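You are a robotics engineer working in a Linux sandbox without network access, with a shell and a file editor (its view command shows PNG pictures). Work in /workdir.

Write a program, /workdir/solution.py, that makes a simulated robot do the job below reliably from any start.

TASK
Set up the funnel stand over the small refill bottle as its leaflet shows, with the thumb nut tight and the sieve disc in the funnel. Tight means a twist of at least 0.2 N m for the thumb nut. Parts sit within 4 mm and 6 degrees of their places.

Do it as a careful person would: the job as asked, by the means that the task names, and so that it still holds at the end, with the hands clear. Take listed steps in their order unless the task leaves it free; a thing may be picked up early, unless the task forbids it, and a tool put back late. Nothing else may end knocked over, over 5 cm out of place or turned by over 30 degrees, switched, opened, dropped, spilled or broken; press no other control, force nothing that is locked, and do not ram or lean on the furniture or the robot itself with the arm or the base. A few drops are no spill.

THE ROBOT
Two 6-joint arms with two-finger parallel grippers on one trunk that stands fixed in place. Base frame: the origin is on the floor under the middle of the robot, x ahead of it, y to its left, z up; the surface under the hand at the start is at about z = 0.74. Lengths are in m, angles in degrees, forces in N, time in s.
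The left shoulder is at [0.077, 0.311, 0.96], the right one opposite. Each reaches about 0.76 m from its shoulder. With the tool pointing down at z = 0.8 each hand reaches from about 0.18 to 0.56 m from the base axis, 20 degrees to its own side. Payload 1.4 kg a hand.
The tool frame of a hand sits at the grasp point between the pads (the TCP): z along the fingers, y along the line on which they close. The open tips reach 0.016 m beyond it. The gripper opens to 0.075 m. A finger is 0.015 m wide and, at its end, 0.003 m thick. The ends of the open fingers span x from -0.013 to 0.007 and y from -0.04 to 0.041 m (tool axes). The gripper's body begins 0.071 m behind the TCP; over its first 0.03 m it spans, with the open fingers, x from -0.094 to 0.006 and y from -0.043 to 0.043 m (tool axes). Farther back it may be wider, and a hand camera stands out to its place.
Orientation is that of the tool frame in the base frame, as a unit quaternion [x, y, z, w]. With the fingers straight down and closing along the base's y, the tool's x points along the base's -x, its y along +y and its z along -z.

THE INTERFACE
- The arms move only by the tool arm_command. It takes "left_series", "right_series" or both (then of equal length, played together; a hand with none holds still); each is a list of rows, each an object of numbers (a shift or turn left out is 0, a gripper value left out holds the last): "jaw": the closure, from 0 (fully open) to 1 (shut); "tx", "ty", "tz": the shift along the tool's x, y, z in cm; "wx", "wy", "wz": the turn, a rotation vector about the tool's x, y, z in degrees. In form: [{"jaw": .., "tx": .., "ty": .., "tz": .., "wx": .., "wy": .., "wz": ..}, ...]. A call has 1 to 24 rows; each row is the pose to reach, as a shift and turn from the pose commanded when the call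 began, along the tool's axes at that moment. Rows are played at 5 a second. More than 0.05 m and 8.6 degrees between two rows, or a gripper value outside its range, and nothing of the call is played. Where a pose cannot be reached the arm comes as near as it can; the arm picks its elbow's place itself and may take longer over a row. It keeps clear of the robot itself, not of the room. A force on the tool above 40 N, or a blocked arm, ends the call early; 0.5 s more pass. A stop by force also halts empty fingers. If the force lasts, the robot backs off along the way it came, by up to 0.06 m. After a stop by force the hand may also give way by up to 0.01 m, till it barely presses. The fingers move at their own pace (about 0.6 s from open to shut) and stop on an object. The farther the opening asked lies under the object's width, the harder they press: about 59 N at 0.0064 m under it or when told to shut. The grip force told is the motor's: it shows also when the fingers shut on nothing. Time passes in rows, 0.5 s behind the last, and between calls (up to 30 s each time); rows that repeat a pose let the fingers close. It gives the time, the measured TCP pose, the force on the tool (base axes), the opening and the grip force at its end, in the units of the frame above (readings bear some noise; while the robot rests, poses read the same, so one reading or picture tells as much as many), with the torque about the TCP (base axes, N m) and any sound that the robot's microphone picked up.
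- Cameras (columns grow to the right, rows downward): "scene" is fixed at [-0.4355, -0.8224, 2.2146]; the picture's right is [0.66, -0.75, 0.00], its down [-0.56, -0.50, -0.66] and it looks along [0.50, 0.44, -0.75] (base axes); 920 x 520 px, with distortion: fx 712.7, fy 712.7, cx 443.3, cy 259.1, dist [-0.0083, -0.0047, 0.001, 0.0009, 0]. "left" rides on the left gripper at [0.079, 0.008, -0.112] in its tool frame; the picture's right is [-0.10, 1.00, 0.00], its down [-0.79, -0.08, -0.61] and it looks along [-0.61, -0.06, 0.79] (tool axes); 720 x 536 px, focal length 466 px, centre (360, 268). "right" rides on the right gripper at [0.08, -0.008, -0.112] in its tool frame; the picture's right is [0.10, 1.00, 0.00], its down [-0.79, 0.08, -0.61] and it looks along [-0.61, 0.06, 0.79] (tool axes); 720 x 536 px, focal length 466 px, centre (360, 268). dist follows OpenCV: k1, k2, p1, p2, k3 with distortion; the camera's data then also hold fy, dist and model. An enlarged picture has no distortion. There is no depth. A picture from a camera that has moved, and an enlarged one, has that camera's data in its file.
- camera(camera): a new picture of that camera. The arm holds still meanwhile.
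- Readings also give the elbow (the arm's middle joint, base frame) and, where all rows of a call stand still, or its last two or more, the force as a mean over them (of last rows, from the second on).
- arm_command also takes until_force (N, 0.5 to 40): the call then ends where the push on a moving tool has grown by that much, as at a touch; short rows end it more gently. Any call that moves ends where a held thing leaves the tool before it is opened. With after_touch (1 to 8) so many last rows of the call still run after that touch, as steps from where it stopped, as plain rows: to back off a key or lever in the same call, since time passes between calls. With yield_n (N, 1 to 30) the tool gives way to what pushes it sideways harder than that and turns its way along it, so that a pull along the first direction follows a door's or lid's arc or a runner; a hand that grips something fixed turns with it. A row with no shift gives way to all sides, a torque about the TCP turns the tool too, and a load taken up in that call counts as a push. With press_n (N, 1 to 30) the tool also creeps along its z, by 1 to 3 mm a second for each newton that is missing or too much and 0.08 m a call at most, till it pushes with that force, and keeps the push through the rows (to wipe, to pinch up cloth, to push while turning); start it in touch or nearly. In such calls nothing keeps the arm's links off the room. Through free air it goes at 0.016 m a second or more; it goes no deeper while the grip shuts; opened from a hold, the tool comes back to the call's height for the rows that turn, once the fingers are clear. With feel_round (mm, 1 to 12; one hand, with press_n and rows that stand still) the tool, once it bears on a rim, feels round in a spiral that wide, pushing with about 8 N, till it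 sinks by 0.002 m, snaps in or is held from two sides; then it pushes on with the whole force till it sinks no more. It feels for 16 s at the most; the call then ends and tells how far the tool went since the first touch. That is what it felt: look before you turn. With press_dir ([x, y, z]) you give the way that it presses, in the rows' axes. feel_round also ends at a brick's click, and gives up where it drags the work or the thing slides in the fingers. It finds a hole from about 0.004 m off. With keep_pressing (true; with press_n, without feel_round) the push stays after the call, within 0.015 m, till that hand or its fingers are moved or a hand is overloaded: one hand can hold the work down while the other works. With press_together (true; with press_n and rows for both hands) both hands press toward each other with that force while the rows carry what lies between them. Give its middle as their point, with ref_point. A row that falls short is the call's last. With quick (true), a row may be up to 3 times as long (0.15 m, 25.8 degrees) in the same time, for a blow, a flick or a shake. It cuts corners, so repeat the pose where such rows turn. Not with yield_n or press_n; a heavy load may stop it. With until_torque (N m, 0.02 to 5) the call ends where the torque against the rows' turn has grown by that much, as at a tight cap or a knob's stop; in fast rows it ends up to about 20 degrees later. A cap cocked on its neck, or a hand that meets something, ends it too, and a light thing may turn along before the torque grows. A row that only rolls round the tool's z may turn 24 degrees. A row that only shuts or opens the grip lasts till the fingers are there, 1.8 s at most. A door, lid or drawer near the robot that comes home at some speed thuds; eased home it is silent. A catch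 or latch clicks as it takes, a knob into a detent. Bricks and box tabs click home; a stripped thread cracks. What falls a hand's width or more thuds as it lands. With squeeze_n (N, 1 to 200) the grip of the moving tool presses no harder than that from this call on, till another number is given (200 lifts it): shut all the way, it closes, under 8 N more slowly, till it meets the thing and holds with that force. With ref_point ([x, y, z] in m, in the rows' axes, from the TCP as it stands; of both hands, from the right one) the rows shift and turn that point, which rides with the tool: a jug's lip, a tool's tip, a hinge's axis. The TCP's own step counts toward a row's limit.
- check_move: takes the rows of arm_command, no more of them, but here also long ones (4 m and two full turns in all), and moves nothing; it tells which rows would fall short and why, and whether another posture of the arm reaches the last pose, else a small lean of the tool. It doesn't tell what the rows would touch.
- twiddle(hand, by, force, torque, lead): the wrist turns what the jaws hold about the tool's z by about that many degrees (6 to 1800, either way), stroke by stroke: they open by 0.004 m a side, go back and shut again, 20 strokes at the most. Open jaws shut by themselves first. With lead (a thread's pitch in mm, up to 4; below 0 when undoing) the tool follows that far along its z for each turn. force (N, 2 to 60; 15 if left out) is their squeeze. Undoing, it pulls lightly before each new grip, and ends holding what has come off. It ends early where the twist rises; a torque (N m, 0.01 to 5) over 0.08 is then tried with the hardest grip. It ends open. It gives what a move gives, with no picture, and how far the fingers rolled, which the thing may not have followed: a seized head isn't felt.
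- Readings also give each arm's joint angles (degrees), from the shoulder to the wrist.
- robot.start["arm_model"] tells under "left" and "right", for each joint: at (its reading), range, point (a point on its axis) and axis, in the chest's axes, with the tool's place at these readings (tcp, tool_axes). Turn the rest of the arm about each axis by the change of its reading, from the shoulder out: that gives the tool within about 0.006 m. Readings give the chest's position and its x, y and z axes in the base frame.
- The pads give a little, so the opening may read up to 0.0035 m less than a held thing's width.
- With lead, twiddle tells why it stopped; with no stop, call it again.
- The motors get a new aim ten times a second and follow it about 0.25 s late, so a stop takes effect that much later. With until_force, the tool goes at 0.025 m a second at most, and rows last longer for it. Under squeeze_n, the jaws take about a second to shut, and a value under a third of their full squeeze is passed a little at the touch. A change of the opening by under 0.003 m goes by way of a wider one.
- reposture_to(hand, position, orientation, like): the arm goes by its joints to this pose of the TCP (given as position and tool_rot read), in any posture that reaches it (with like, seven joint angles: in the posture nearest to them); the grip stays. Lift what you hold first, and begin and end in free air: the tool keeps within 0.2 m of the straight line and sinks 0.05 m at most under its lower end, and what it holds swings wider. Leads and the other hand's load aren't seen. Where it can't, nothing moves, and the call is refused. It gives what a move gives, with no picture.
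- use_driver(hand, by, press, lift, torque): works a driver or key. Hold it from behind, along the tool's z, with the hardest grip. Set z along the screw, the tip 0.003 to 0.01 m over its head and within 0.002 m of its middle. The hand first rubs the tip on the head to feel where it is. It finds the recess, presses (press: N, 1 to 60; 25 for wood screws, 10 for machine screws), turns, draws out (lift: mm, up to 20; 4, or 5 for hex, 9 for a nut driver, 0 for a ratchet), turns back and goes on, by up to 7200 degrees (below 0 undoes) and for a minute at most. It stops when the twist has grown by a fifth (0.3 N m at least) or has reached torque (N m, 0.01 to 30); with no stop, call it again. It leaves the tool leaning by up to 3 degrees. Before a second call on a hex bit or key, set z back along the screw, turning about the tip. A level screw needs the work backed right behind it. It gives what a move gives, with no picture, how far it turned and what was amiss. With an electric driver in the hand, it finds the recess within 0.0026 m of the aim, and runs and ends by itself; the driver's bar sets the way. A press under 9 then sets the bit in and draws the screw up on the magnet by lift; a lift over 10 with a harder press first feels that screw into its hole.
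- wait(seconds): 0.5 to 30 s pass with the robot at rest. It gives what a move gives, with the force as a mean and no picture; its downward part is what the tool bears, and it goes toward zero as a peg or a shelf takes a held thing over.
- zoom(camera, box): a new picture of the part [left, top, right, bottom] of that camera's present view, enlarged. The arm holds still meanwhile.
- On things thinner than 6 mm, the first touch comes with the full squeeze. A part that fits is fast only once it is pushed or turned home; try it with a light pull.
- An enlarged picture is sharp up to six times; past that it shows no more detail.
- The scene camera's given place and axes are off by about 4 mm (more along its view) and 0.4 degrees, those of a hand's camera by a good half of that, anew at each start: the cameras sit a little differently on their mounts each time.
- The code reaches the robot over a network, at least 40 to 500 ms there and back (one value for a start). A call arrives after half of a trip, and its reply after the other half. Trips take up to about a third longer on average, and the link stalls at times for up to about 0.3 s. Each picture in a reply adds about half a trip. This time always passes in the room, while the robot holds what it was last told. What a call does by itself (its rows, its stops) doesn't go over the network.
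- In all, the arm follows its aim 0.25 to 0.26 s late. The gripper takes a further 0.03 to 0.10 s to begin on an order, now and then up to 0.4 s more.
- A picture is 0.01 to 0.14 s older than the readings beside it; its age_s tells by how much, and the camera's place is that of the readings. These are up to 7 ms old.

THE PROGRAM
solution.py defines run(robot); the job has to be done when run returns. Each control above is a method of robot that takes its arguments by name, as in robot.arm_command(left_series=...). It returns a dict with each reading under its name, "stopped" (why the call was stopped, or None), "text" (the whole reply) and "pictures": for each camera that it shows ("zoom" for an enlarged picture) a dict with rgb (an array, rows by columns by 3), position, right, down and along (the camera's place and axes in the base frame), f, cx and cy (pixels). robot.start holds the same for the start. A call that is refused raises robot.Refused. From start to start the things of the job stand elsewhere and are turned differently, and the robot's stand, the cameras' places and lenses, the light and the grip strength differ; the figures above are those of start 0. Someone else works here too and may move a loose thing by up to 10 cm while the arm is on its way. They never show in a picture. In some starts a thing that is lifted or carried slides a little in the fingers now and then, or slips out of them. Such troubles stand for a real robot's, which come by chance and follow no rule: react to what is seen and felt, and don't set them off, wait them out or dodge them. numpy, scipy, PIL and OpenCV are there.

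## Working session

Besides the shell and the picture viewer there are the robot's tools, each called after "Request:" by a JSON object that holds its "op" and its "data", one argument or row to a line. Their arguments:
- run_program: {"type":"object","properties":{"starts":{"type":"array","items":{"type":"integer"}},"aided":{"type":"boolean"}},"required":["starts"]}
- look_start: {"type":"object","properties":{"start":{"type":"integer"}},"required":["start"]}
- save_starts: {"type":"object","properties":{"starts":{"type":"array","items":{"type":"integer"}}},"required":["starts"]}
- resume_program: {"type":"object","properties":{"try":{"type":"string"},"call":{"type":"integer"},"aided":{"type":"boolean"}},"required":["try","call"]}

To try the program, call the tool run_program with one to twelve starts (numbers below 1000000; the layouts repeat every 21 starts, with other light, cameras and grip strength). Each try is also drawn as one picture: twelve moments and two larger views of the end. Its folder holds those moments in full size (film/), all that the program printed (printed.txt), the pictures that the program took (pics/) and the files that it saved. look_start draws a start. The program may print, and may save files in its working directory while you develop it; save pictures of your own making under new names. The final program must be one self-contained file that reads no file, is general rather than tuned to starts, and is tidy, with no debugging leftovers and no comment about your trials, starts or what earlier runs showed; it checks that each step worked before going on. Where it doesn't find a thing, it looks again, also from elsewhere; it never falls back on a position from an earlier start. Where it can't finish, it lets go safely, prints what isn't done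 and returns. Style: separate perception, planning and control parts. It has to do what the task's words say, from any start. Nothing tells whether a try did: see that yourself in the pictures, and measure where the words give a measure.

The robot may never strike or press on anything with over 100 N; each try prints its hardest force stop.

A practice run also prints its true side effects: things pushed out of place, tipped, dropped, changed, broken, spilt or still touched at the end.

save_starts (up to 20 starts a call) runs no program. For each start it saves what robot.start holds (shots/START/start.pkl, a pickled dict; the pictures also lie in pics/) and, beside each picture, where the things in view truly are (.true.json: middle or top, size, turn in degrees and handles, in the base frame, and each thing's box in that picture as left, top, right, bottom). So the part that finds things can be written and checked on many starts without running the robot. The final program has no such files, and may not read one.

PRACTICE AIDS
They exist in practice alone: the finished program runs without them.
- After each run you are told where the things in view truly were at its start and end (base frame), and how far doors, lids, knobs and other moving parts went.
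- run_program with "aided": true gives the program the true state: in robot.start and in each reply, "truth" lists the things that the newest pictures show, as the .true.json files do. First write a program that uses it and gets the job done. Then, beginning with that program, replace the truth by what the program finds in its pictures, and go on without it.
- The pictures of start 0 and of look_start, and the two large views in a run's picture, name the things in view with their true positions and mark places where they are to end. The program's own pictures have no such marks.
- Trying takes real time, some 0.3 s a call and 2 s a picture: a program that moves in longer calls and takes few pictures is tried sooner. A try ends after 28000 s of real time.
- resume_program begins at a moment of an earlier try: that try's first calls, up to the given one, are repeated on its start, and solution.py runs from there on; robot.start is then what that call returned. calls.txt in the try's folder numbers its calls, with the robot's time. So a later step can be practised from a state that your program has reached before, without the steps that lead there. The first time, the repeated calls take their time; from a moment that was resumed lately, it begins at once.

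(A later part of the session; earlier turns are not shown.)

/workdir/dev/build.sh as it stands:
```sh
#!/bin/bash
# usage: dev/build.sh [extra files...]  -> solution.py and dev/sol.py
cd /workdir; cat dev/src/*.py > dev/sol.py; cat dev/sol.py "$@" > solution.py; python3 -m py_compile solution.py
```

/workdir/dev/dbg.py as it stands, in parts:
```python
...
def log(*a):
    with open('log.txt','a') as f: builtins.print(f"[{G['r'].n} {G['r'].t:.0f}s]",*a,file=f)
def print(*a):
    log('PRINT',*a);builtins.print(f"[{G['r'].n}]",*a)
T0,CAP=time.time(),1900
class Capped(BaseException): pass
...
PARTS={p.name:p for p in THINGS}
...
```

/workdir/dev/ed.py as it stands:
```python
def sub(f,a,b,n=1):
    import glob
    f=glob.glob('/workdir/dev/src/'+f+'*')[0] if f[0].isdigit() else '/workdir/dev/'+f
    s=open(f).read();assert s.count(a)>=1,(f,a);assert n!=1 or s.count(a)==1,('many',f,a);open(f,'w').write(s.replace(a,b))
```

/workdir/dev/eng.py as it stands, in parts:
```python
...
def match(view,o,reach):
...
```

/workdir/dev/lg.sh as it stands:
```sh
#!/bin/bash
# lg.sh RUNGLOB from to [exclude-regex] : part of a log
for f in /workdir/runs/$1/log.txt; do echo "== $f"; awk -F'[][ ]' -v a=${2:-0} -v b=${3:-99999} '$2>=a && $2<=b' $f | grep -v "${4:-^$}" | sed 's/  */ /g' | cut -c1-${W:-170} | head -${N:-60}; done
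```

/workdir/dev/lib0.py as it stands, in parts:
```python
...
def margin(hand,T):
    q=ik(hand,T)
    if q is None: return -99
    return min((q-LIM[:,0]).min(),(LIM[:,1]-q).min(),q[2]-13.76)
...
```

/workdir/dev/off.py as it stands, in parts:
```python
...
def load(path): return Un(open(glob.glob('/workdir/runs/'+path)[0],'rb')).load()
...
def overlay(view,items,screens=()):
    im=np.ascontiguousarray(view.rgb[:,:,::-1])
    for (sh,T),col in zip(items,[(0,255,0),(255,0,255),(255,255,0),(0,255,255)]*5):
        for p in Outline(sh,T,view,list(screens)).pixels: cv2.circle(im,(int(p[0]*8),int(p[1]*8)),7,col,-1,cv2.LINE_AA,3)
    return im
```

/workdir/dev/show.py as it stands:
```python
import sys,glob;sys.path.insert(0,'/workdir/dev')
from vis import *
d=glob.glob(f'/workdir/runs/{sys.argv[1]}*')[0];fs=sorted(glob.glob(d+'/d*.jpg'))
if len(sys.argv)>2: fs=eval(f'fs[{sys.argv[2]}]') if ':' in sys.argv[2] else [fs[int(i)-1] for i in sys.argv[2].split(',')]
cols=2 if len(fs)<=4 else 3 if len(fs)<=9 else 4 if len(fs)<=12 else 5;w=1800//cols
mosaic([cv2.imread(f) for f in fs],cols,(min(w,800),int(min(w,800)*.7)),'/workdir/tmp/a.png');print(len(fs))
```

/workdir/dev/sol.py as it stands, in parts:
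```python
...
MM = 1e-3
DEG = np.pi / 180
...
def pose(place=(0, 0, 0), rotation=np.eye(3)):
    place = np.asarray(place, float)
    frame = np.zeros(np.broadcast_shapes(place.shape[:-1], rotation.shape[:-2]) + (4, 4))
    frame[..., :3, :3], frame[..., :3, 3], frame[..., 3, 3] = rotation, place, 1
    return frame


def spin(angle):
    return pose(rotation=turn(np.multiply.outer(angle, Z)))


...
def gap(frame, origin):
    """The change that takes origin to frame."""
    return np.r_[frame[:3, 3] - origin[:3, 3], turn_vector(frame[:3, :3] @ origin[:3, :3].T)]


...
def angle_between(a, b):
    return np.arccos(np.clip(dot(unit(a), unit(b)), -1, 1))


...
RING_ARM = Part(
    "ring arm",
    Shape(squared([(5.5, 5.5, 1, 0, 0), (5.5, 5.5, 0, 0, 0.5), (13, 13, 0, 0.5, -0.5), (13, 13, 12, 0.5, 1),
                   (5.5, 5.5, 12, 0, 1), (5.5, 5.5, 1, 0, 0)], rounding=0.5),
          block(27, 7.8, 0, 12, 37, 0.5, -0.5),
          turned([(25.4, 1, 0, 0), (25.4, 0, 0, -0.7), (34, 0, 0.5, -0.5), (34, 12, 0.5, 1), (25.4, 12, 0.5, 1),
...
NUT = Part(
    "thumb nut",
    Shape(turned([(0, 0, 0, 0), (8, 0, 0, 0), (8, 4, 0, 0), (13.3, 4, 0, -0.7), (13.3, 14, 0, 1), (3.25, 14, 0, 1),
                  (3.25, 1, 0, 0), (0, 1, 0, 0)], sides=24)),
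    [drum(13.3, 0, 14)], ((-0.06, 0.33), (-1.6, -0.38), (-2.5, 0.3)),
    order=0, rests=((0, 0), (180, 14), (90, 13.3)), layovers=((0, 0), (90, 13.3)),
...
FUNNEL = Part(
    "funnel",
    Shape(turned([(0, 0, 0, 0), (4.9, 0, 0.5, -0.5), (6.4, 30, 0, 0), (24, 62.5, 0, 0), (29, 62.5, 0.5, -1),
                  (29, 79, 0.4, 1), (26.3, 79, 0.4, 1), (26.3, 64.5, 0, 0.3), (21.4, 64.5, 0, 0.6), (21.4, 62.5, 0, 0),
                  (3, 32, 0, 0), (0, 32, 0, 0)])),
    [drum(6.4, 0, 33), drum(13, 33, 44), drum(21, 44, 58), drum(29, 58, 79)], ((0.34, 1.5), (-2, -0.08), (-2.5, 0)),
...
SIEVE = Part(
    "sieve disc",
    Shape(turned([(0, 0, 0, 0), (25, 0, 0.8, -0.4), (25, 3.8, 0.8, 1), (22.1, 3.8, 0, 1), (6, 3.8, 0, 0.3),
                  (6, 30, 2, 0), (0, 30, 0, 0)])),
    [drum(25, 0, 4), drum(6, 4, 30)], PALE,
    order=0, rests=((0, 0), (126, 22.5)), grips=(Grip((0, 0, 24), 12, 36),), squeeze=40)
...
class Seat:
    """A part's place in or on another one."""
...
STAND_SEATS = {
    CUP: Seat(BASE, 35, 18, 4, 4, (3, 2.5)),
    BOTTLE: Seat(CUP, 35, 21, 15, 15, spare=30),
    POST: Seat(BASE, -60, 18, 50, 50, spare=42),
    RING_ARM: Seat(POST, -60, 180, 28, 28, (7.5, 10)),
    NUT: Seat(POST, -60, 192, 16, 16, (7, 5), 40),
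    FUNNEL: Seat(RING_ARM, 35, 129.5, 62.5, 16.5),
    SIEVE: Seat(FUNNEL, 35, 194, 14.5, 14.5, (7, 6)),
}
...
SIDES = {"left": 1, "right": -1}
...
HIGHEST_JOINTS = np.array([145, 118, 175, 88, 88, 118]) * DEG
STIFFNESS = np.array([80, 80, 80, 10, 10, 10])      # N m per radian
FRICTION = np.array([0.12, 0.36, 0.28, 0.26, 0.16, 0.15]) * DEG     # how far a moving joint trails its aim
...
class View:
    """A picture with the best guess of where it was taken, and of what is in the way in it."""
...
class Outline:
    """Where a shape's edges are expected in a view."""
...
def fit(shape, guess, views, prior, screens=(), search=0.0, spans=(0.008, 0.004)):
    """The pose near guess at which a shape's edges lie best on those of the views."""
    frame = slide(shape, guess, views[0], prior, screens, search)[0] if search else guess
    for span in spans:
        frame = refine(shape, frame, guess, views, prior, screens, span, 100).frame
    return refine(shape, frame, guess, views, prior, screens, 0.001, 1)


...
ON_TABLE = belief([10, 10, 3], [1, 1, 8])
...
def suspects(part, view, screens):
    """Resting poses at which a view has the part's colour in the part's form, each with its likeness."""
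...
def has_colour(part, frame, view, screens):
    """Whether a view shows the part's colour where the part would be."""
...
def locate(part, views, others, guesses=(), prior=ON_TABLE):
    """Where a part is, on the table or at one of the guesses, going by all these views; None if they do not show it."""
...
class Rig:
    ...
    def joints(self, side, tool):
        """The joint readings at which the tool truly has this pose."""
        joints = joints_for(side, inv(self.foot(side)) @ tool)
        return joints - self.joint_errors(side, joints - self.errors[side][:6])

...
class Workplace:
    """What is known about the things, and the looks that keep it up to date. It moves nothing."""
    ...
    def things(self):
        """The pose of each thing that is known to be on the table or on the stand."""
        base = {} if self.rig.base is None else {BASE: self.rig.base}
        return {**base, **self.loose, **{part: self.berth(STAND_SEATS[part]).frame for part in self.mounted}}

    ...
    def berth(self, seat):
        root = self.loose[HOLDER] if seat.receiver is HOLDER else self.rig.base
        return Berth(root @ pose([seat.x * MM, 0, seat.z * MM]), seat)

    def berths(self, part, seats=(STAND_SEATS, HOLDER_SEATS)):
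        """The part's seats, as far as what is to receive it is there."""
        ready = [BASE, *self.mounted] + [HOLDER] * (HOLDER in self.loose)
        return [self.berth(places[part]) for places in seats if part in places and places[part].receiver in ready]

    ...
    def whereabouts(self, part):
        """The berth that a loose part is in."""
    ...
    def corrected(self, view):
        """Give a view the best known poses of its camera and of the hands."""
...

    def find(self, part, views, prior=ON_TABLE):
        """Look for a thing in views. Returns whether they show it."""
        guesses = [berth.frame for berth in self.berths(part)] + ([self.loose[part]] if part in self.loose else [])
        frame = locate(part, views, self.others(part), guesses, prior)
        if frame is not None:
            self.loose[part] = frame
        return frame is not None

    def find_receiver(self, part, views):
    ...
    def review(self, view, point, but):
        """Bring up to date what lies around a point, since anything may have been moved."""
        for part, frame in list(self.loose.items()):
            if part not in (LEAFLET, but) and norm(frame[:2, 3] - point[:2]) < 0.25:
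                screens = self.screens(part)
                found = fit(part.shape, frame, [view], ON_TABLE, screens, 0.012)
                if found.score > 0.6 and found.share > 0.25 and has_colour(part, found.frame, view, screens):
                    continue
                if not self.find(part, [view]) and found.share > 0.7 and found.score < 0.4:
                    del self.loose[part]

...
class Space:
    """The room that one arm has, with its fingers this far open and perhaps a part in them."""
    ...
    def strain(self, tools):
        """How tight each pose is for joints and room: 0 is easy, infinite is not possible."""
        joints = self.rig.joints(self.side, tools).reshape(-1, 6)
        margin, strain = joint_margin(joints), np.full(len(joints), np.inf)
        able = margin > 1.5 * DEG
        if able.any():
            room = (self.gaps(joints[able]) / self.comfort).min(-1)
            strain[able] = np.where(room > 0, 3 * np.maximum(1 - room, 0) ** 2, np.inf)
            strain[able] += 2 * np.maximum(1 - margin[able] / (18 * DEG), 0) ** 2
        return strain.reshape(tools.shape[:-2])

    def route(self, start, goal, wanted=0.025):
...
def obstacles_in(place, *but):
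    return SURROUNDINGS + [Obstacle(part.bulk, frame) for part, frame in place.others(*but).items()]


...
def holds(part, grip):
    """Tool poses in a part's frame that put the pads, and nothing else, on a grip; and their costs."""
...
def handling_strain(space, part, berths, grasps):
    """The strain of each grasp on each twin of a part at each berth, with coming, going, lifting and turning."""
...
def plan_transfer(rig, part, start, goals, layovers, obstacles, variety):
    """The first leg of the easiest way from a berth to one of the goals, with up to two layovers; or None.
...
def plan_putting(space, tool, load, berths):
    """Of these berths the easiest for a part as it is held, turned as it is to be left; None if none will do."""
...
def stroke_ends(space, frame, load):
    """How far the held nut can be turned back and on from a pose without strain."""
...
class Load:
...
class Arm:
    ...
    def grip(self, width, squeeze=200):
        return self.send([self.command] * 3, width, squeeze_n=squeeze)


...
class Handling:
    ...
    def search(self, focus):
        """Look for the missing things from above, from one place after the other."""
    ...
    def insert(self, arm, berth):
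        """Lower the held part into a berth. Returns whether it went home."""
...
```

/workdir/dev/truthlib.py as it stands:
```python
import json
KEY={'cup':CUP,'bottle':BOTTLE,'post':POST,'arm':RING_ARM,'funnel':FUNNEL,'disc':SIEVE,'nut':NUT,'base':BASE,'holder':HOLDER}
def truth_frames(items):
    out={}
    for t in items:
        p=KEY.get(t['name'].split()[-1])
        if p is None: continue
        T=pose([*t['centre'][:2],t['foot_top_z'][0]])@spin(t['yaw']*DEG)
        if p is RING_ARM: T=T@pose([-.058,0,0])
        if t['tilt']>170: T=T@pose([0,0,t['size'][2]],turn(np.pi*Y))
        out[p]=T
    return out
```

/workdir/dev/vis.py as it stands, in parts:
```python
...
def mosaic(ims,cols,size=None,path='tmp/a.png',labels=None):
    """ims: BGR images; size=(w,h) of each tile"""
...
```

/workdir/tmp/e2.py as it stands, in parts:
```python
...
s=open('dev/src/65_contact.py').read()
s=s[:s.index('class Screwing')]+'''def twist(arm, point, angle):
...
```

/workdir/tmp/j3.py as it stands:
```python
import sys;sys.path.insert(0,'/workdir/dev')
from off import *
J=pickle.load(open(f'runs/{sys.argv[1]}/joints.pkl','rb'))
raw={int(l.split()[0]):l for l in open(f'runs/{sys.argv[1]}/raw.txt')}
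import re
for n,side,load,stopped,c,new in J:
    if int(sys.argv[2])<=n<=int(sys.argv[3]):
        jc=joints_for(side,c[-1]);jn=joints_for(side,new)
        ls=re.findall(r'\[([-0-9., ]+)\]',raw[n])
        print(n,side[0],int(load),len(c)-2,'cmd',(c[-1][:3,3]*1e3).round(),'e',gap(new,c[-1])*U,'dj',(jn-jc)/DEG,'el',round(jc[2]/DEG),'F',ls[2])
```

```bash
cd /workdir && cat > tmp/j4.py <<'E'
import re,glob,numpy as np,sys
np.set_printoptions(precision=1,suppress=True,linewidth=200)
for f in sorted(glob.glob(f'runs/{sys.argv[1]}_*/log.txt')):
    raw={int(l.split()[0]):l for l in open(f.replace('log','raw'))}
    H=[];Gr=[];J=[]
    for l in open(f):
        m=re.search(r'\[(\d+) .*run_down False.*hand \[(.*?)\] grip \[(.*?)\]',l)
        if m: H.append([float(x) for x in m[2].split()]);Gr.append([float(x) for x in m[3].split()]);J.append([float(x) for x in re.findall(r'\[([-0-9., ]+)\]',raw[int(m[1])])[1].split(',')])
    if H: H=np.array(H);print(f[5:16],len(H),'hand',H.mean(0),H.std(0),'grip',np.mean(Gr,0),np.std(Gr,0),'J',np.mean(J,0).round(),[l.split('lean')[1][:14] for l in open(f) if 'TAKE thumb' in l][0])
E
python3 tmp/j4.py 032; python3 tmp/j3.py 032_start15 283 300
```

```text
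032_start0/ 26 hand [-2.9  1.8 -1. ] [0.7 0.5 0.3] grip [-0.1  0.3  0.2] [0.4 0.3 0.8] J [ 36.  36.   0.  65.  47. 116.  43.]  37 cost 0.2 -
032_start1/ 19 hand [ 0.4 -1.4 -1.1] [0.6 1.  0.2] grip [-0.1 -0.   0.1] [1.3 0.8 1.5] J [ 13.  40.   0.  70.  64.  23. -86.]  22 cost 0.0 -
032_start12 23 hand [-3.1 -0.  -5.3] [2.5 1.8 5.3] grip [ 0.3  0.1 -0.3] [1.8 0.3 1.9] J [ 29.  59.   0.  28.  66.  56. -45.]  45 cost 0.5 -
032_start15 22 hand [1.3 1.9 3.5] [3.  1.4 6.1] grip [-0.1  0.5 -0. ] [0.8 0.2 2.3] J [ 39.  53.   0.  34.  68. 117.  56.]  37 cost 0.2 -
032_start16 20 hand [ 1.5  2.7 -0.6] [0.9 0.8 0.6] grip [-0.1 -0.4  0.6] [0.7 0.2 1.1] J [ 14.  43.   0.  49.  76.  68. -67.]  22 cost 0.0 -
032_start19 20 hand [ 1.7  3.1 -0.6] [0.9 0.8 0.3] grip [-0.1 -0.5 -0.4] [0.8 0.1 1.5] J [ 42.  48.   0.  41.  73. 115.  53.]  30 cost 0.1 -
032_start2/ 22 hand [ 0.9  3.8 -0.7] [0.5 0.8 0.6] grip [ 0.3 -0.2 -1. ] [0.6 0.1 1. ] J [ 34.  51.   0.  36.  73. 113.  53.]  30 cost 0.1 -
032_start3/ 29 hand [ 0.9  3.2 -0.6] [0.6 1.  0.3] grip [ 0.4 -0.5 -0.1] [1.3 0.1 1.3] J [ 20.  51.   0.  37.  69. 106.  38.]  30 cost 0.1 -
032_start5/ 21 hand [1.7 3.6 3.9] [3.  1.  4.7] grip [ 0.2  0.1 -0.8] [0.9 0.3 2.7] J [ 34.  53.   0.  32.  75. 112.  55.]  30 cost 0.1 -
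032_start6/ 24 hand [10.7  2.3 19.7] [2.8 1.8 6.3] grip [ 0.1 -0.3 -0.3] [1.3 0.2 2.9] J [ 25.  55.   0.  31.  57.  63. -34.]  45 cost 0.5 -
032_start7/ 21 hand [ 1.3  3.2 -0.5] [0.8 1.2 0.4] grip [ 0.1 -0.5 -0.1] [1.1 0.2 1.8] J [ 41.  49.   0.  41.  73. 113.  53.]  30 cost 0.1 -
032_start9/ 19 hand [ 1.5  3.5 -0.4] [0.9 1.  0.3] grip [-0.2 -0.6  0.3] [1.  0.2 0.8] J [ 30.  41.   0.  53.  79. 111.  69.]  23 cost 0.0 -
283 r 0 1 cmd [512.   0. 968.] e [-1.2 -0.6 -6.6 -0.3  0.6 -0.1] dj [ 0.  -0.6  2.5 -1.4 -0.1  0.2] el 31 F 6.3, 2.5, 1.8
284 r 0 1 cmd [515.   1. 970.] e [ 1.1 -0.1  3.3  0.2 -0.5 -0.2] dj [-0.  -0.3 -0.  -0.3 -0.1  0.2] el 28 F -12.5, -4.6, -3.1
285 r 0 3 cmd [515.   1. 970.] e [-0.6  0.4 -0.8  0.1 -0.2  0.1] dj [ 0.1 -1.1  2.4 -1.5  0.   0. ] el 28 F -1.9, -2.0, 0.2
287 r 1 15 cmd [514.  16. 960.] e [ 4.9  5.3 21.1  2.3 -3.   0.6] dj [ 0.1 -2.5  1.  -2.6  0.1 -0.6] el 27 F -6.1, -5.1, -1.2
288 r 1 1 cmd [518.  22. 983.] e [ -3.7  -4.6 -15.8  -1.8   2.3  -0. ] dj [-0.2  0.8  1.2  0.8  0.1 -0.1] el 27 F -7.6, -7.4, -3.2
289 r 0 3 cmd [518.  22. 983.] e [ -1.5  -2.3 -12.6  -1.1   1.5  -0.1] dj [-0.1  1.1  0.3  0.5  0.1  0.1] el 27 F 1.7, 0.6, -0.9
290 r 0 13 cmd [515.   0. 966.] e [ 1.8  1.7  4.2  0.2 -1.1  0. ] dj [ 0.2 -0.6  0.3 -0.8 -0.3  0. ] el 27 F -12.1, -3.9, -3.3
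291 r 0 1 cmd [514.  -0. 967.] e [-0.4 -0.1 -1.9 -0.4 -0.1  0.2] dj [ 0.1 -0.   0.3 -0.1 -0.3 -0.3] el 28 F 6.0, 4.7, -0.3
292 r 0 1 cmd [517.   1. 972.] e [-1.3  0.8 -4.1 -0.3  0.4 -0. ] dj [ 0.2 -0.3  1.4 -0.7 -0.1  0.2] el 28 F -7.8, -2.9, -3.5
293 r 0 1 cmd [517.  -1. 967.] e [-0.7  2.1  0.   0.2  0.2  0. ] dj [ 0.2  0.5 -0.8  0.3  0.2  0.3] el 26 F 11.4, 5.2, 2.4
294 r 0 3 cmd [517.  -1. 967.] e [-1.4  1.2 -3.2  0.   0.4  0. ] dj [ 0.1 -0.5  1.7 -1.   0.1  0.2] el 26 F 5.1, 2.6, 2.4
296 r 1 15 cmd [513.  15. 955.] e [ 0.1  2.1  4.7  0.8 -0.5  0.4] dj [ 0.  -0.9  0.8 -0.9  0.5 -0.3] el 34 F -10.7, -10.5, -0.2
297 r 1 1 cmd [514.  16. 962.] e [-0.9  0.6 -1.8 -0.1  0.3  0.1] dj [ 0.1  0.3 -0.3  0.3  0.1  0. ] el 35 F -5.6, -6.4, -0.6
298 r 0 3 cmd [514.  16. 962.] e [-1.  -0.8 -2.9 -0.3  0.6  0. ] dj [-0.   0.4 -0.3  0.6  0.1 -0. ] el 35 F 0.0, -0.5, -0.2
299 r 0 13 cmd [517.  -1. 967.] e [ 0.9  1.1  1.2  0.2 -0.6 -0.3] dj [ 0.1 -1.4  2.7 -2.1 -0.2  0.5] el 26 F -11.9, -5.1, -4.6
300 r 0 1 cmd [516.   1. 967.] e [ 0.4  1.8  3.2  0.1 -0.5  0.2] dj [ 0.2  0.7 -2.1  1.  -0.1 -0.1] el 26 F 5.7, 3.1, 0.7
```

```bash
cd /workdir && cat > tmp/s3.py <<'E'
import sys;sys.path.insert(0,'/workdir/dev')
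from off import *
h,v=load('032_start3/job513.pkl');pl=h.place
for p,T in pl.things.items(): print(p.name,(T[:3,3]*1e3).round(),round(angle_between(T[:3,2],Z)/DEG))
import glob;print(sorted(glob.glob('runs/032_start3/job*'))[-5:])
h,v=load('032_start3/job570.pkl') if 0 else (h,v)
pl.mounted.append(FUNNEL);del pl.loose[FUNNEL]
part=SIEVE;start=pl.whereabouts(part);goals=pl.berths(part,[STAND_SEATS]);ob=obstacles_in(pl,part)
for side in SIDES:
    g=part.grips[0];gr,c=holds(part,g)
    st=handling_strain(Space(pl.rig,side,ob,g.opening*MM),part,[start,*goals],gr).min(-1)
    for a,b,cc in zip(gr,st,c): print(side,round(np.arcsin(-a[2,0])/DEG),b.round(2),round(cc,2))
E
python3 tmp/s3.py
```

```text
base [ 570. -202.  740.] 0
leaflet [ 736. -285.  742.] 61
holder [631.  63. 742.] 0
funnel [518. 211. 818.] 180
sieve disc [ 732. -117.  761.] 126
drip cup [ 570. -237.  758.] 0
bottle [ 570. -237.  761.] 0
post [ 571. -142.  758.] 0
ring arm [ 571. -142.  920.] 0
thumb nut [ 571. -142.  932.] 0
['runs/032_start3/job513.pkl', 'runs/032_start3/job539.pkl', 'runs/032_start3/job543.pkl', 'runs/032_start3/job576.pkl', 'runs/032_start3/job83.pkl']
left 0 [inf inf] 0.24
left -7 [inf inf] 0.93
left -15 [inf inf] 2.63
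left -82 [inf inf] 2.1
left -90 [inf inf] 0.24
left -82 [inf inf] 0.0
left -75 [inf inf] 0.0
left -67 [inf inf] 0.0
left -60 [inf inf] 0.0
left -52 [inf inf] 0.0
left -45 [inf inf] 0.0
left -38 [inf inf] 0.0
left -30 [inf inf] 0.0
left -22 [inf inf] 0.0
left -15 [inf inf] 0.0
left -7 [inf inf] 0.0
left 0 [inf inf] 0.0
left 7 [inf inf] 0.0
left 15 [inf inf] 0.0
left 22 [inf inf] 0.0
left 30 [inf inf] 0.0
left 38 [inf inf] 0.0
left 45 [inf inf] 0.0
left 52 [inf inf] 0.0
left 60 [inf inf] 0.0
left 67 [inf inf] 0.0
left 75 [inf 1.1] 0.0
left 82 [inf 1.5] 0.0
left 90 [inf 1.9] 0.0
left 82 [inf 2.9] 0.0
left 75 [inf inf] 0.0
left 68 [inf inf] 0.0
left 60 [inf inf] 0.92
left 45 [inf inf] 2.94
left 38 [inf inf] 1.08
left 30 [inf inf] 0.3
left 23 [inf inf] 1.16
left 7 [inf inf] 1.27
right 0 [inf inf] 0.24
right -7 [inf inf] 0.93
right -15 [inf inf] 2.63
right -82 [inf inf] 2.1
right -90 [inf inf] 0.24
right -82 [inf inf] 0.0
right -75 [inf inf] 0.0
right -67 [inf inf] 0.0
right -60 [inf 4.6] 0.0
right -52 [inf 2.8] 0.0
right -45 [inf 3.5] 0.0
right -38 [inf inf] 0.0
right -30 [inf inf] 0.0
right -22 [inf inf] 0.0
right -15 [inf inf] 0.0
right -7 [inf inf] 0.0
right 0 [inf inf] 0.0
right 7 [inf inf] 0.0
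right 15 [inf inf] 0.0
right 22 [inf inf] 0.0
right 30 [inf  0.] 0.0
right 38 [inf 0.1] 0.0
right 45 [inf 0.2] 0.0
right 52 [inf 0.4] 0.0
right 60 [inf 0.6] 0.0
right 67 [inf 0.8] 0.0
right 75 [inf 1.1] 0.0
right 82 [inf 1.5] 0.0
right 90 [inf 1.9] 0.0
right 82 [inf inf] 0.0
right 75 [inf inf] 0.0
right 68 [inf inf] 0.0
right 60 [inf inf] 0.92
right 45 [inf inf] 2.94
right 38 [inf inf] 1.08
right 30 [inf inf] 0.3
right 23 [inf inf] 1.16
right 7 [inf inf] 1.27
```

```bash
cd /workdir && grep -n "find\|base " runs/032_start3/log.txt | head -32 | cut -c1-150; cat > tmp/v3.py <<'E'
import sys;sys.path.insert(0,'/workdir/dev')
from off import *
def views_of(run):
    rig,vs,truth=load(run+'/views.pkl');out=[]
    for d in vs:
        v=View.__new__(View);vars(v).update(d);v.soft=cv2.GaussianBlur(v.rgb.astype(np.float32)+12,(0,0),0.8)
        w=Workplace.__new__(Workplace);w.rig=rig;out.append(w.corrected(v))
    return rig,out,truth
if __name__=='__main__':
    rig,views,truth=views_of('032_start3');h,v=load('032_start3/job83.pkl') 
    h0,_=load(sorted(glob.glob('runs/032_start3/job*'),key=lambda f:int(f.split('job')[1][:-4]))[1][5:])
    others=h0.place.others(SIEVE);screens=[(t.shape,f) for t,f in others.items()]
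    bad=h0.place.loose[SIEVE];good=pose([.508,-.342,.74]);ims=[]
    for i,vw in enumerate(views):
        print(i,vw.camera,[(round(l,2),(f[:2,3]*1e3).round().tolist()) for l,f in sorted(suspects(SIEVE,vw,screens),key=lambda s:-s[0])[:4]],end=' ')
        for fr in(bad,good):
            if Outline(SIEVE.shape,fr,vw,screens,20).share>.25:
                f=fit(SIEVE.shape,fr,[vw],ON_TABLE,screens,.015,(.005,));print('BG'[fr is good],f'{f.score:.2f} {f.length:.0f}',has_colour(SIEVE,f.frame,vw,screens),end=' ')
                if fr is bad: ims.append(overlay(vw,[(SIEVE.shape,f.frame)],screens))
        print()
    mosaic(ims[:6],3,(600,446),'/workdir/tmp/a.png')
E
python3 tmp/v3.py
```

```text
2:[25 75s]   base scene True 0.73/0.95
3:[25 75s]   base left True 0.72/1.00
4:[25 75s]   base left False 0.72/1.00
5:[25 75s]   base left True 0.69/0.95
6:[25 75s]   base right False 0.69/0.95
7:[25 75s]   base right True 0.73/1.00
8:[25 75s]   base right False 0.73/1.00
9:[25 75s]   base right True 0.79/0.82
10:[25 75s]   base right False 0.13/1.00
11:[28 88s]   base right True 0.74/1.00
12:[31 98s]   base right True 0.76/0.94
13:[34 107s]   base right True 0.73/1.00
14:[38 120s]   base right True 0.85/0.88
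15:[43 137s]   base left True 0.71/1.00
16:[45 143s]   base left True 0.71/0.96
17:[47 149s]   base left True 0.72/1.00
18:[49 156s]   base left True 0.74/1.00
19:[49 156s]   find leaflet 17 [ 736. -285.  742.] 61 T(old):[0.832, -0.284, 0.873] y-91.0 t0
20:[49 156s]   find holder 17 [631.  63. 742.] 0 T:[0.631, 0.064, 0.78] y-93.0 t0
21:[49 156s]   find post 17 [630.  13. 755.] 0 T:[0.628, 0.014, 0.849] y-93.0 t0
22:[49 156s]   find bottle 17 [ 426. -368.  741.] 0 T:[0.427, -0.366, 0.802] y73.0 t0
23:[49 156s]   find funnel 17 [518. 211. 818.] 180 T:[0.518, 0.21, 0.779] y-115.0 t180
24:[49 156s]   find ring arm 17 [486.  19. 740.] 0 T:[0.496, 0.077, 0.746] y79.0 t0
25:[49 156s]   find thumb nut 17 [ 591. -381.  741.] 0 T:[0.591, -0.379, 0.747] y-56.0 t0
26:[49 156s]   find drip cup 17 [ 403. -157.  740.] 0 T:[0.403, -0.156, 0.749] y159.0 t0
27:[49 156s]   find sieve disc 17 [ 508. -345.  740.] 0 T:[0.508, -0.342, 0.755] y70.0 t0
0 scene [(np.float32(0.9), [510.0, -342.0]), (np.float32(0.85), [219.0, -200.0]), (np.float32(0.84), [214.0, -217.0]), (np.float32(0.83), [497.0, -357.0])] B 0.53 88 True G 0.53 88 True 
1 left [(np.float32(0.89), [411.0, -165.0]), (np.float32(0.79), [510.0, -346.0]), (np.float32(0.78), [392.0, -149.0]), (np.float32(0.74), [395.0, -154.0])] B 0.71 61 True G 0.70 61 True 
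2 left [(np.float32(0.61), [232.0, 468.0]), (np.float32(0.61), [223.0, 482.0]), (np.float32(0.51), [234.0, 468.0]), (np.float32(0.49), [448.0, 489.0])] 
3 left [(np.float32(0.75), [470.0, 350.0]), (np.float32(0.62), [466.0, 342.0]), (np.float32(0.61), [200.0, 298.0]), (np.float32(0.6), [186.0, 293.0])] 
4 right [(np.float32(0.74), [235.0, -32.0]), (np.float32(0.66), [238.0, -38.0]), (np.float32(0.56), [461.0, 321.0]), (np.float32(0.56), [234.0, -39.0])] 
5 right [(np.float32(0.78), [411.0, -139.0]), (np.float32(0.73), [513.0, -359.0]), (np.float32(0.72), [401.0, -160.0]), (np.float32(0.71), [395.0, -173.0])] B 0.76 52 True G 0.77 55 True 
6 right [(np.float32(0.66), [228.0, -150.0]), (np.float32(0.64), [223.0, -138.0]), (np.float32(0.59), [225.0, -143.0]), (np.float32(0.58), [229.0, -505.0])] 
7 right [(np.float32(0.95), [402.0, -152.0]), (np.float32(0.95), [510.0, -344.0]), (np.float32(0.94), [402.0, -163.0]), (np.float32(0.93), [501.0, -342.0])] B 0.91 90 True G 0.90 90 True 
8 right [(np.float32(0.82), [214.0, 244.0]), (np.float32(0.78), [212.0, 116.0]), (np.float32(0.76), [213.0, 167.0]), (np.float32(0.69), [214.0, 244.0])] 
9 right [(np.float32(0.91), [508.0, -344.0]), (np.float32(0.79), [488.0, -341.0]), (np.float32(0.78), [487.0, -337.0]), (np.float32(0.5), [723.0, -163.0])] B 0.77 87 True G 0.76 87 True 
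10 right [(np.float32(0.94), [506.0, -344.0]), (np.float32(0.93), [404.0, -159.0]), (np.float32(0.87), [499.0, -332.0]), (np.float32(0.86), [501.0, -332.0])] B 0.84 93 True G 0.83 92 True 
11 right [(np.float32(0.89), [510.0, -348.0]), (np.float32(0.71), [492.0, -331.0]), (np.float32(0.71), [497.0, -327.0]), (np.float32(0.55), [421.0, -176.0])] B 0.76 90 True G 0.76 90 True 
12 right [(np.float32(0.9), [502.0, -337.0]), (np.float32(0.87), [506.0, -344.0]), (np.float32(0.84), [406.0, -166.0]), (np.float32(0.81), [507.0, -346.0])] B 0.91 78 True G 0.90 78 True 
13 left [(np.float32(0.93), [508.0, -348.0]), (np.float32(0.72), [497.0, -328.0]), (np.float32(0.71), [492.0, -331.0]), (np.float32(0.55), [721.0, -306.0])] B 0.71 89 True G 0.70 89 True 
14 left [(np.float32(0.87), [400.0, -169.0]), (np.float32(0.74), [403.0, -152.0]), (np.float32(0.73), [406.0, -152.0]), (np.float32(0.68), [235.0, -239.0])] B 0.72 40 True G 0.71 39 True 
15 left [(np.float32(0.92), [510.0, -348.0]), (np.float32(0.75), [501.0, -324.0]), (np.float32(0.72), [500.0, -327.0]), (np.float32(0.56), [724.0, -403.0])] B 0.71 88 True G 0.70 88 True 
16 left [(np.float32(0.7), [510.0, -346.0]), (np.float32(0.68), [508.0, -333.0]), (np.float32(0.65), [506.0, -328.0]), (np.float32(0.49), [751.0, -477.0])] B 0.66 59 True G 0.65 59 True 
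```

```bash
cd /workdir && grep -h "review" runs/032_*/log.txt runs/031_*/log.txt | sed 's/  */ /g' | cut -c1-170; grep -n "review" runs/032_start3/log.txt | cut -c1-50
```

```text
[462 969s] review moved sieve disc [ 223.9 228.3 20.9 -7.2 -125.7 0.3] T:[0.508, -0.342, 0.755] y70.0 t0 d60
[206 462s] review moved holder [-92.9 -56.2 5.7 1.9 3.1 35.1] T:[0.552, 0.113, 0.786] y-19.0 t4 d52
189:[462 969s]   review moved sieve disc [ 223.9  
```

```bash
cd /workdir && python3 dev/show.py 032_start3 60
```

```text
1
```

View /workdir/tmp/a.png

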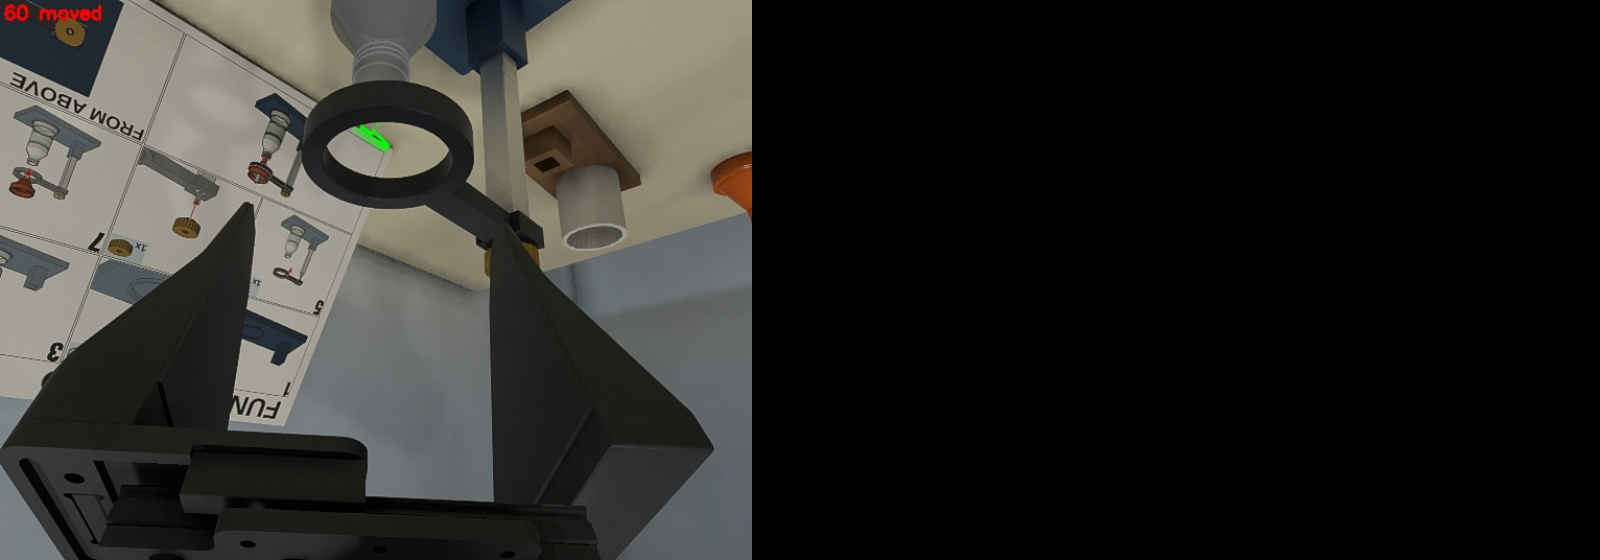

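```bash
cd /workdir && N=40 W=210 dev/lg.sh 032_start2 567 660 'base \|carry\|descended\| right 0\| left 0\| scene 0'; N=40 W=210 dev/lg.sh 032_start16 185 250 'base \|carry\|descended\| right 0\| left 0\| scene 0'
```

```text
== /workdir/runs/032_start2/log.txt
[567 1076s] gauge ring arm [ 0.4 1. 1.4 0.6 0.8 -0.4] sd 2.5 T:[0.519, -0.099, 0.926] y-91.0 t0
[567 1076s] ring [ 1. -0.4 1.4 0.8 -0.6 -0.4] T:[0.519, -0.099, 0.926] y-91.0 t0 T:[0.52, -0.041, 0.853] y-90.0 t0
[567 1076s] MOVE cpu 96
[571 1087s] examine funnel 0.76/0.93 0.77/0.93 ('at', [532.0, 302.0, 742.0], 'tilt', 0, 'd', [-1.0, 2.8, 2.1, 0.4, 0.1, -0.0]) T:[0.535, 0.296, 0.779] y-61.0 t0 d76
[573 1088s] examine funnel 0.75/0.94 0.76/0.94 ('at', [532.0, 303.0, 742.0], 'tilt', 0, 'd', [-0.6, 1.5, 0.0, 0.2, 0.1, -0.0]) T:[0.535, 0.296, 0.779] y-61.0 t0 d77
[576 1093s] grip w 56.3 miss [-0.4 -0.5 0.8] shift [ 0.5 -0.9 0.1 -0.1 0.1 -0.5]
[578 1094s] load ['0.74/0.87'] [-0.6 0.1 -1. 0. -0.7 -0. ] w 56.3 d78
[583 1108s] load ['0.74/0.87'] [ 6.5 -0.2 7. -0.1 -0.4 0.1] w 55.6 d79
[585 1108s] gauge funnel [ 2.4 -2.4 -2.8 -1. -0.7 0. ] sd 2.9 T:[0.518, -0.139, 0.977] y-147.0 t1
[585 1108s] PRINT Setback: the funnel cannot be put there as it is held.
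[585 1108s] MOVE cpu 98
[589 1121s] load ['0.76/0.87'] [-0.7 2.8 -3.3 -0.4 0.3 0.5] w 55.6 d83
[591 1121s] gauge funnel [-1.5 -4.7 0.7 -0.2 -0.5 0. ] sd 0.9 T:[0.5, 0.162, 0.882] y-52.0 t1
[600 1134s] insert True
[604 1138s] examine funnel 0.63/0.79 0.62/0.80 ('at', [494.0, 172.0, 760.0], 'tilt', 1, 'd', [-3.7, 3.7, -0.2, -0.6, 1.0, 0.0]) T:[0.499, 0.167, 0.797] y-52.0 t0 d87
[604 1138s] MOVE cpu 100
[609 1157s] examine funnel 0.64/0.81 0.64/0.81 ('at', [497.0, 171.0, 762.0], 'tilt', 0, 'd', [2.8, -0.3, 2.0, 0.3, -0.7, -0.0]) T:[0.499, 0.167, 0.797] y-52.0 t0 d88
[611 1159s] examine funnel 0.67/0.83 0.68/0.83 ('at', [497.0, 171.0, 762.0], 'tilt', 0, 'd', [-0.2, -0.4, 0.3, -0.1, -0.0, 0.0]) T:[0.499, 0.167, 0.797] y-52.0 t0 d89
[618 1167s] MOVED holder [0.513, 0.129, 0.78] -> [0.515, 0.132, 0.78] tilt 0 yaw -70.0 -71.0
[618 1167s] grip w 56.7 miss [-0.3 -0.6 0.1] shift [ 0.1 -1.1 -0.2 0.2 0.2 0.1]
[620 1169s] load ['0.75/0.90'] [-3.3 0.2 -0.7 -0. 0.1 0. ] w 56.7 d90
[626 1186s] load ['0.77/0.92'] [-0.9 -0.7 1.1 0. 0. -0. ] w 56.7 d91
[628 1186s] gauge funnel [ 2.3 1.4 -1.9 -0.6 -0.6 0. ] sd 0.6 T:[0.521, -0.136, 0.99] y-131.0 t1
[638 1202s] insert True
[644 1205s] gauge funnel [-1. 0.9 0.2 0.7 0.1 0. ] sd 0.5 T:[0.518, -0.135, 0.909] y-131.0 t0
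[644 1205s] MOVE cpu 103
[649 1222s] examine sieve disc 0.75/1.00 0.77/1.00 ('at', [545.0, -329.0, 741.0], 'tilt', 0, 'd', [1.3, 2.1, 1.9, -0.2, 0.2, -0.0]) T:[0.542, -0.33, 0.755] y-127.0 t0 d98
[651 1223s] examine sieve disc 0.72/1.00 0.75/1.00 ('at', [544.0, -332.0, 742.0], 'tilt', 0, 'd', [-0.3, -2.6, 0.5, -0.0, 0.0, -0.0]) T:[0.542, -0.33, 0.755] y-127.0 t0 d99
[655 1229s] grip w 10.7 miss [ 0.3 -0.2 -0.5] shift [-1.6 0.3 -1.3 -0.1 0.3 -0. ]
[657 1230s] load ['0.75/0.81'] [ 0.8 0.3 -1.6 -0.2 0.4 0.1] w 10.7 d100
== /workdir/runs/032_start16/log.txt
[187 424s] examine funnel 0.77/0.83 0.76/0.83 ('at', [525.0, 453.0, 761.0], 'tilt', 1, 'd', [-0.3, 5.0, 1.7, -0.1, 0.1, 0.0]) T:[0.534, 0.444, 0.797] y40.0 t0 d38
[187 424s] MOVE cpu 74
[192 449s] examine ring arm 0.72/0.76 0.72/0.76 ('at', [374.0, 237.0, 742.0], 'tilt', 0, 'd', [-2.3, -0.6, 1.4, -0.2, -0.0, -0.3]) T:[0.364, 0.289, 0.746] y110.0 t0 d39
[193 451s] MOVED arm [0.364, 0.289, 0.746] -> [0.299, 0.261, 0.746] tilt 0 yaw 110.0 106.0
[194 451s] examine ring arm 0.69/0.86 0.69/0.86 ('at', [304.0, 207.0, 741.0], 'tilt', 0, 'd', [-69.8, -29.6, -0.4, -0.1, -0.1, -4.3]) T:[0.299, 0.261, 0.746] y106.0 t0 d40
[194 451s] PRINT Setback: the ring arm is not where it was.
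[194 451s] MOVE cpu 85
[196 465s] examine ring arm 0.72/0.75 0.72/0.75 ('at', [303.0, 207.0, 742.0], 'tilt', 0, 'd', [-1.3, 0.1, 0.6, 0.1, 0.2, 0.0]) T:[0.299, 0.261, 0.746] y106.0 t0 d41
[198 467s] examine ring arm 0.73/0.76 0.72/0.77 ('at', [303.0, 209.0, 742.0], 'tilt', 0, 'd', [0.1, 1.3, -0.2, 0.0, 0.1, 0.1]) T:[0.299, 0.261, 0.746] y106.0 t0 d42
[201 471s] grip w 15.0 miss [0.2 0.5 0.6] shift [-0.4 0.3 0. 0.1 0.1 0. ]
[203 472s] load ['0.74/0.52'] [ 0.9 -0.1 -0.1 0.4 0.1 0. ] w 15.0 d43
[203 472s] PRINT Setback: the ring arm cannot be put there as it is held.
[203 472s] MOVE cpu 93
[205 473s] load ['0.76/0.53'] [-1.1 -0.8 -0.4 -0.1 0. 0.1] w 15.0 d44
[211 481s] insert True
[215 485s] examine ring arm 0.73/0.77 0.73/0.77 ('at', [304.0, 209.0, 742.0], 'tilt', 0, 'd', [0.7, 0.2, 0.3, -0.0, -0.1, -0.2]) T:[0.3, 0.262, 0.746] y106.0 t0 d45
[215 485s] MOVE cpu 94
[217 492s] examine ring arm 0.72/0.75 0.72/0.75 ('at', [304.0, 209.0, 742.0], 'tilt', 0, 'd', [0.0, 0.4, -0.3, -0.0, -0.0, -0.0]) T:[0.3, 0.262, 0.746] y106.0 t0 d46
[219 494s] examine ring arm 0.72/0.77 0.73/0.77 ('at', [304.0, 210.0, 741.0], 'tilt', 0, 'd', [0.2, 1.0, -0.0, 0.1, 0.0, 0.1]) T:[0.3, 0.262, 0.746] y106.0 t0 d47
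[222 498s] grip w 14.9 miss [-0.8 -0.2 -0.2] shift [-0.7 2.3 -0.8 0.2 0.2 0.2]
[224 499s] load ['0.74/0.54'] [ 0.2 -0.7 -0.4 0.2 0.1 -0. ] w 14.9 d48
[229 519s] load ['0.65/0.50', '0.65/0.50', '0.59/0.54', '0.64/0.50', '0.57/0.55', '0.36/0.60', '0.23/0.57', '0.32/0.65'] [-0.4 0.5 -0.4 0.1 0.1 0.7] w 14.9 d49
[231 519s] gauge ring arm [ 2.6 -0.3 -3.2 -0.4 0.4 0.7] sd 2.1 T:[0.517, 0.101, 0.971] y-90.0 t1
[238 530s] insert True
[244 534s] gauge ring arm [-0.5 0.3 -0.3 0.1 4.6 0.2] sd 1.5 T:[0.52, 0.101, 0.923] y-90.0 t5
[244 534s] MOVE cpu 103
[249 554s] examine thumb nut 0.88/1.00 0.89/1.00 ('at', [355.0, 127.0, 741.0], 'tilt', 0, 'd', [-2.5, -1.5, -0.2, -0.1, 0.0, 0.0]) T:[0.364, 0.127, 0.747] y-66.0 t0 d56
```

```bash
cd /workdir && cp -r dev/src tmp/src_032 && cat > tmp/e1.py <<'E'
import sys;sys.path.insert(0,'dev')
from ed import sub
sub('20','''STIFFNESS = np''','''STEADY_ELBOW = 48 * DEG     # a straighter arm holds its height badly
STIFFNESS = np''')
sub('50','''            strain[able] += 2 * np.maximum(1 - margin[able] / (18 * DEG), 0) ** 2
''','''            strain[able] += 2 * np.maximum(1 - margin[able] / (18 * DEG), 0) ** 2
            strain[able] += np.clip((STEADY_ELBOW - joints[able, 2]) / (10 * DEG), 0, 1.4) ** 2
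''')
sub('40','''    def find(self, part, views, prior=ON_TABLE):
        """Look for a thing in views. Returns whether they show it."""
        guesses = [berth.frame for berth in self.berths(part)] + ([self.loose[part]] if part in self.loose else [])
        frame = locate(part, views, self.others(part), guesses, prior)
        if frame is not None:
            self.loose[part] = frame
        return frame is not None
''','''    def find(self, part, views, prior=ON_TABLE, within=np.inf):
        """Look for a thing in views, at most so far from where it was. Returns whether they show it."""
        before = [self.loose[part]] if part in self.loose else []
        frame = locate(part, views, self.others(part), [berth.frame for berth in self.berths(part)] + before, prior)
        if frame is None or any(norm(gap(frame, old)[:2]) > within for old in before):
            return False
        self.loose[part] = frame
        return True
''')
sub('40','''                if not self.find(part, [view]) and found.share''','''                if not self.find(part, [view], within=0.14) and found.share''')
sub('20','''    FUNNEL: Seat(RING_ARM, 35, 129.5, 62.5, 16.5),
    SIEVE: Seat(FUNNEL, 35, 194, 14.5, 14.5, (7, 6)),''','''    FUNNEL: Seat(RING_ARM, 34.2, 129.5, 62.5, 16.5),    # these two make up for the post's lean, within their play
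    SIEVE: Seat(FUNNEL, 33.6, 194, 14.5, 14.5, (7, 6)),''')
sub('dbg.py','CAP=time.time(),1900','CAP=time.time(),2800')
sub('dbg.py','s.n>900','s.n>1100')
E
python3 tmp/e1.py && dev/build.sh dev/dbg.py && cat > tmp/n1.py <<'E'
import sys;sys.path.insert(0,'/workdir/dev')
from off import *
import re
for d in sorted(glob.glob('runs/032_*')):
    L=open(d+'/log.txt').read().split('\n')
    out=[]
    for l in L:
        m=re.match(r'\[(\d+) .*TAKE (.*?) (left|right) (\d) lean (\S+) cost (\S+) -> (\w*)',l)
        if not m or not glob.glob(f'{d}/job{m[1]}.pkl') or not m[7] or m[7]=='holder': continue
        h,v=load(f'{d[5:]}/job{m[1]}.pkl');pl=h.place;part=PARTS[m[2]]
        if part not in pl.loose: continue
        t=plan_transfer(pl.rig,part,pl.whereabouts(part),pl.berths(part,[STAND_SEATS]),[],obstacles_in(pl,part),0)
        if t is None: out.append(f'{m[2][:4]} NONE');continue
        ld=Load(part,t.grip,inv(t.hold),None);sp=Space(pl.rig,t.side,obstacles_in(pl,part),t.grip.opening*MM)
        b=plan_putting(sp,t.start@t.hold,ld,[t.berth])
        el=lambda T:round(pl.rig.joints(t.side,T@t.hold)[2]/DEG)
        s=f"{m[2][:4]} {m[3][0]}{m[5]}/{m[6]}>{t.side[0]}{round(np.arcsin(-(t.start@t.hold)[2,0])/DEG)}/{t.cost:.1f} e{el(t.start)},{el(b.frame) if b else None}"
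        if part is NUT and b:
            e=stroke_ends(sp,b.frame,ld);s+=f" {[round(a/DEG) for a in e]}{[el(b.frame@spin(a)) for a in e]}"
        out.append(s)
    print(d[14:],' | '.join(out))
E
python3 tmp/n1.py
```

```text
0 drip r23/0.0>r23/0.0 e74,82 | bott r22/0.0>r22/0.0 e86,82 | post l45/0.5>l45/0.5 e71,68 | ring r38/0.4>r38/0.6 e142,58 | thum r37/0.2>r37/0.2 e50,78 [60, -45][64, 47] | thum r30/0.1>r30/0.1 e65,65 [50, -50][46, 45] | funn r38/0.2>r37/0.4 e48,76 | siev r22/0.0>r22/0.0 e144,62
1 drip l22/0.0>l22/0.0 e104,65 | bott r22/0.0>r22/0.0 e128,75 | post l30/0.4>l30/0.4 e94,82 | ring r38/0.4>r45/0.5 e97,64 | thum l22/0.0>l22/0.0 e54,65 [60, -60][49, 49] | thum l-23/1.5>l-23/1.5 e126,122 [60, -40][121, 71] | thum l22/0.0>l22/0.0 e65,65 [60, -60][49, 49]
12 drip r22/0.0>r22/0.0 e106,81 | bott r23/0.0>r23/0.0 e112,82 | post l45/0.5>l45/0.6 e118,66 | ring r37/1.2>r37/1.2 e65,68 | thum l45/0.5>l45/1.4 e48,69 [35, -50][47, 43] | thum r30/0.1>r30/0.1 e63,63 [50, -45][42, 45] | funn l60/1.2>l60/1.2 e96,69 | siev r23/0.0>r23/0.0 e89,60
15 drip r23/0.0>r23/0.0 e84,73 | bott r23/0.0>r23/0.0 e90,74 | post l45/0.5>l45/0.5 e94,79 | ring r45/0.5>r45/1.2 e95,55 | thum r37/0.2>r37/0.3 e69,67 [50, -40][43, 46] | thum r37/0.2>r37/0.3 e67,67 [50, -40][43, 46] | funn l53/0.8>l53/0.8 e92,71 | siev r30/0.1>r30/0.1 e114,64
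16 drip r30/0.1>r30/0.1 e81,54 | bott l30/0.1>l30/0.1 e52,68 | post l23/0.3>l23/0.3 e85,75 | ring l-22/2.2>l-30/2.3 e116,65 | ring l-23/2.4>l-30/2.3 e116,65 | thum l22/0.0>l22/0.0 e119,66 [60, -55][58, 47] | thum l22/0.0>l22/0.0 e67,67 [60, -60][51, 53] | funn l31/0.1>l38/0.2 e92,83 | siev l30/0.1>l30/0.1 e76,62
19 drip l23/0.0>r23/0.0 e60,74 | bott r23/0.0>r23/0.0 e118,88 | post l30/0.4>l45/0.5 e99,93 | ring r37/0.2>r37/0.2 e72,68 | thum r30/0.1>l30/0.1 e92,67 [50, -60][45, 43] | thum l30/0.1>l30/0.1 e67,67 [50, -60][45, 43] | funn r45/0.5>r45/0.5 e57,81 | siev r22/0.0>r22/0.0 e85,67
2 drip r23/0.0>r23/0.0 e107,82 | bott r22/0.0>r22/0.0 e128,81 | post l45/0.5>l45/0.5 e84,69 | ring r45/0.7>r45/0.7 e54,59 | thum r30/0.1>r37/0.2 e61,75 [60, -40][59, 48] | thum r30/0.1>r30/0.1 e61,61 [45, -45][43, 43] | thum r30/0.1>r30/0.1 e61,61 [45, -45][43, 43] | funn l52/0.9>l60/1.2 e115,76 | funn r44/0.5>r44/0.8 e57,81 | siev r23/0.0>r30/0.1 e87,72
3 drip r23/0.0>r23/0.0 e109,74 | bott r22/0.0>r22/0.0 e105,67 | post r53/0.9>r60/1.2 e61,110 | ring r30/1.1>r30/1.1 e131,61 | thum r30/0.1>r37/0.2 e83,73 [55, -50][43, 44] | thum r30/0.1>r37/0.2 e73,73 [55, -50][43, 44] | funn r-28/2.0>r-28/2.0 e120,115 | funn r-16/0.9>r-16/0.9 e125,103
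5 drip r23/0.0>r23/0.0 e114,84 | bott r23/0.0>r23/0.0 e122,81 | post l45/0.5>l45/0.5 e78,69 | ring r45/0.6>r45/0.6 e98,60 | thum r30/0.1>r30/0.1 e87,62 [45, -45][44, 45] | thum r30/0.1>r30/0.1 e62,62 [45, -45][44, 45] | funn r52/0.8>r52/1.0 e46,84 | siev r23/0.0>r23/0.0 e82,59 | siev r23/0.0>r23/0.0 e93,59
6 drip r22/0.0>r22/0.0 e97,63 | bott r23/0.0>r23/0.0 e116,58 | post l53/0.8>l53/0.8 e56,82 | ring r30/1.1>r30/1.9 e77,55 | thum r45/0.5>l45/0.5 e98,71 [45, -45][42, 44] | thum l45/0.5>l45/0.5 e71,71 [45, -45][42, 44] | thum l45/0.6>l45/0.5 e71,71 [45, -45][42, 44] | thum l45/0.5>l45/0.5 e71,71 [45, -45][42, 44] | funn l53/0.8>l60/1.2 e90,76 | siev r37/0.2>r37/0.2 e76,63
7 drip l22/0.0>l22/0.0 e98,52 | bott r22/0.0>r22/0.0 e116,86 | post l30/0.4>l30/0.4 e69,74 | ring l38/0.2>l38/0.4 e124,58 | thum r30/0.1>r30/0.1 e134,64 [55, -40][45, 46] | thum l22/0.0>l30/0.1 e72,72 [60, -55][56, 43] | funn l45/0.5>l45/0.5 e52,76 | siev r22/0.0>r22/0.0 e91,66
9 drip r23/0.0>r23/0.0 e130,103 | bott r22/0.0>r22/0.0 e60,87 | post l45/0.5>r45/0.5 e68,87 | ring r30/1.1>r30/1.1 e112,83 | ring r30/1.1>r30/1.1 e86,83 | thum r23/0.0>r23/0.0 e114,71 [60, -55][62, 53] | thum r22/0.0>r22/0.0 e71,71 [60, -60][56, 58] | funn r30/0.1>r30/0.1 e56,91 | siev r23/0.0>r23/0.0 e87,80
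```

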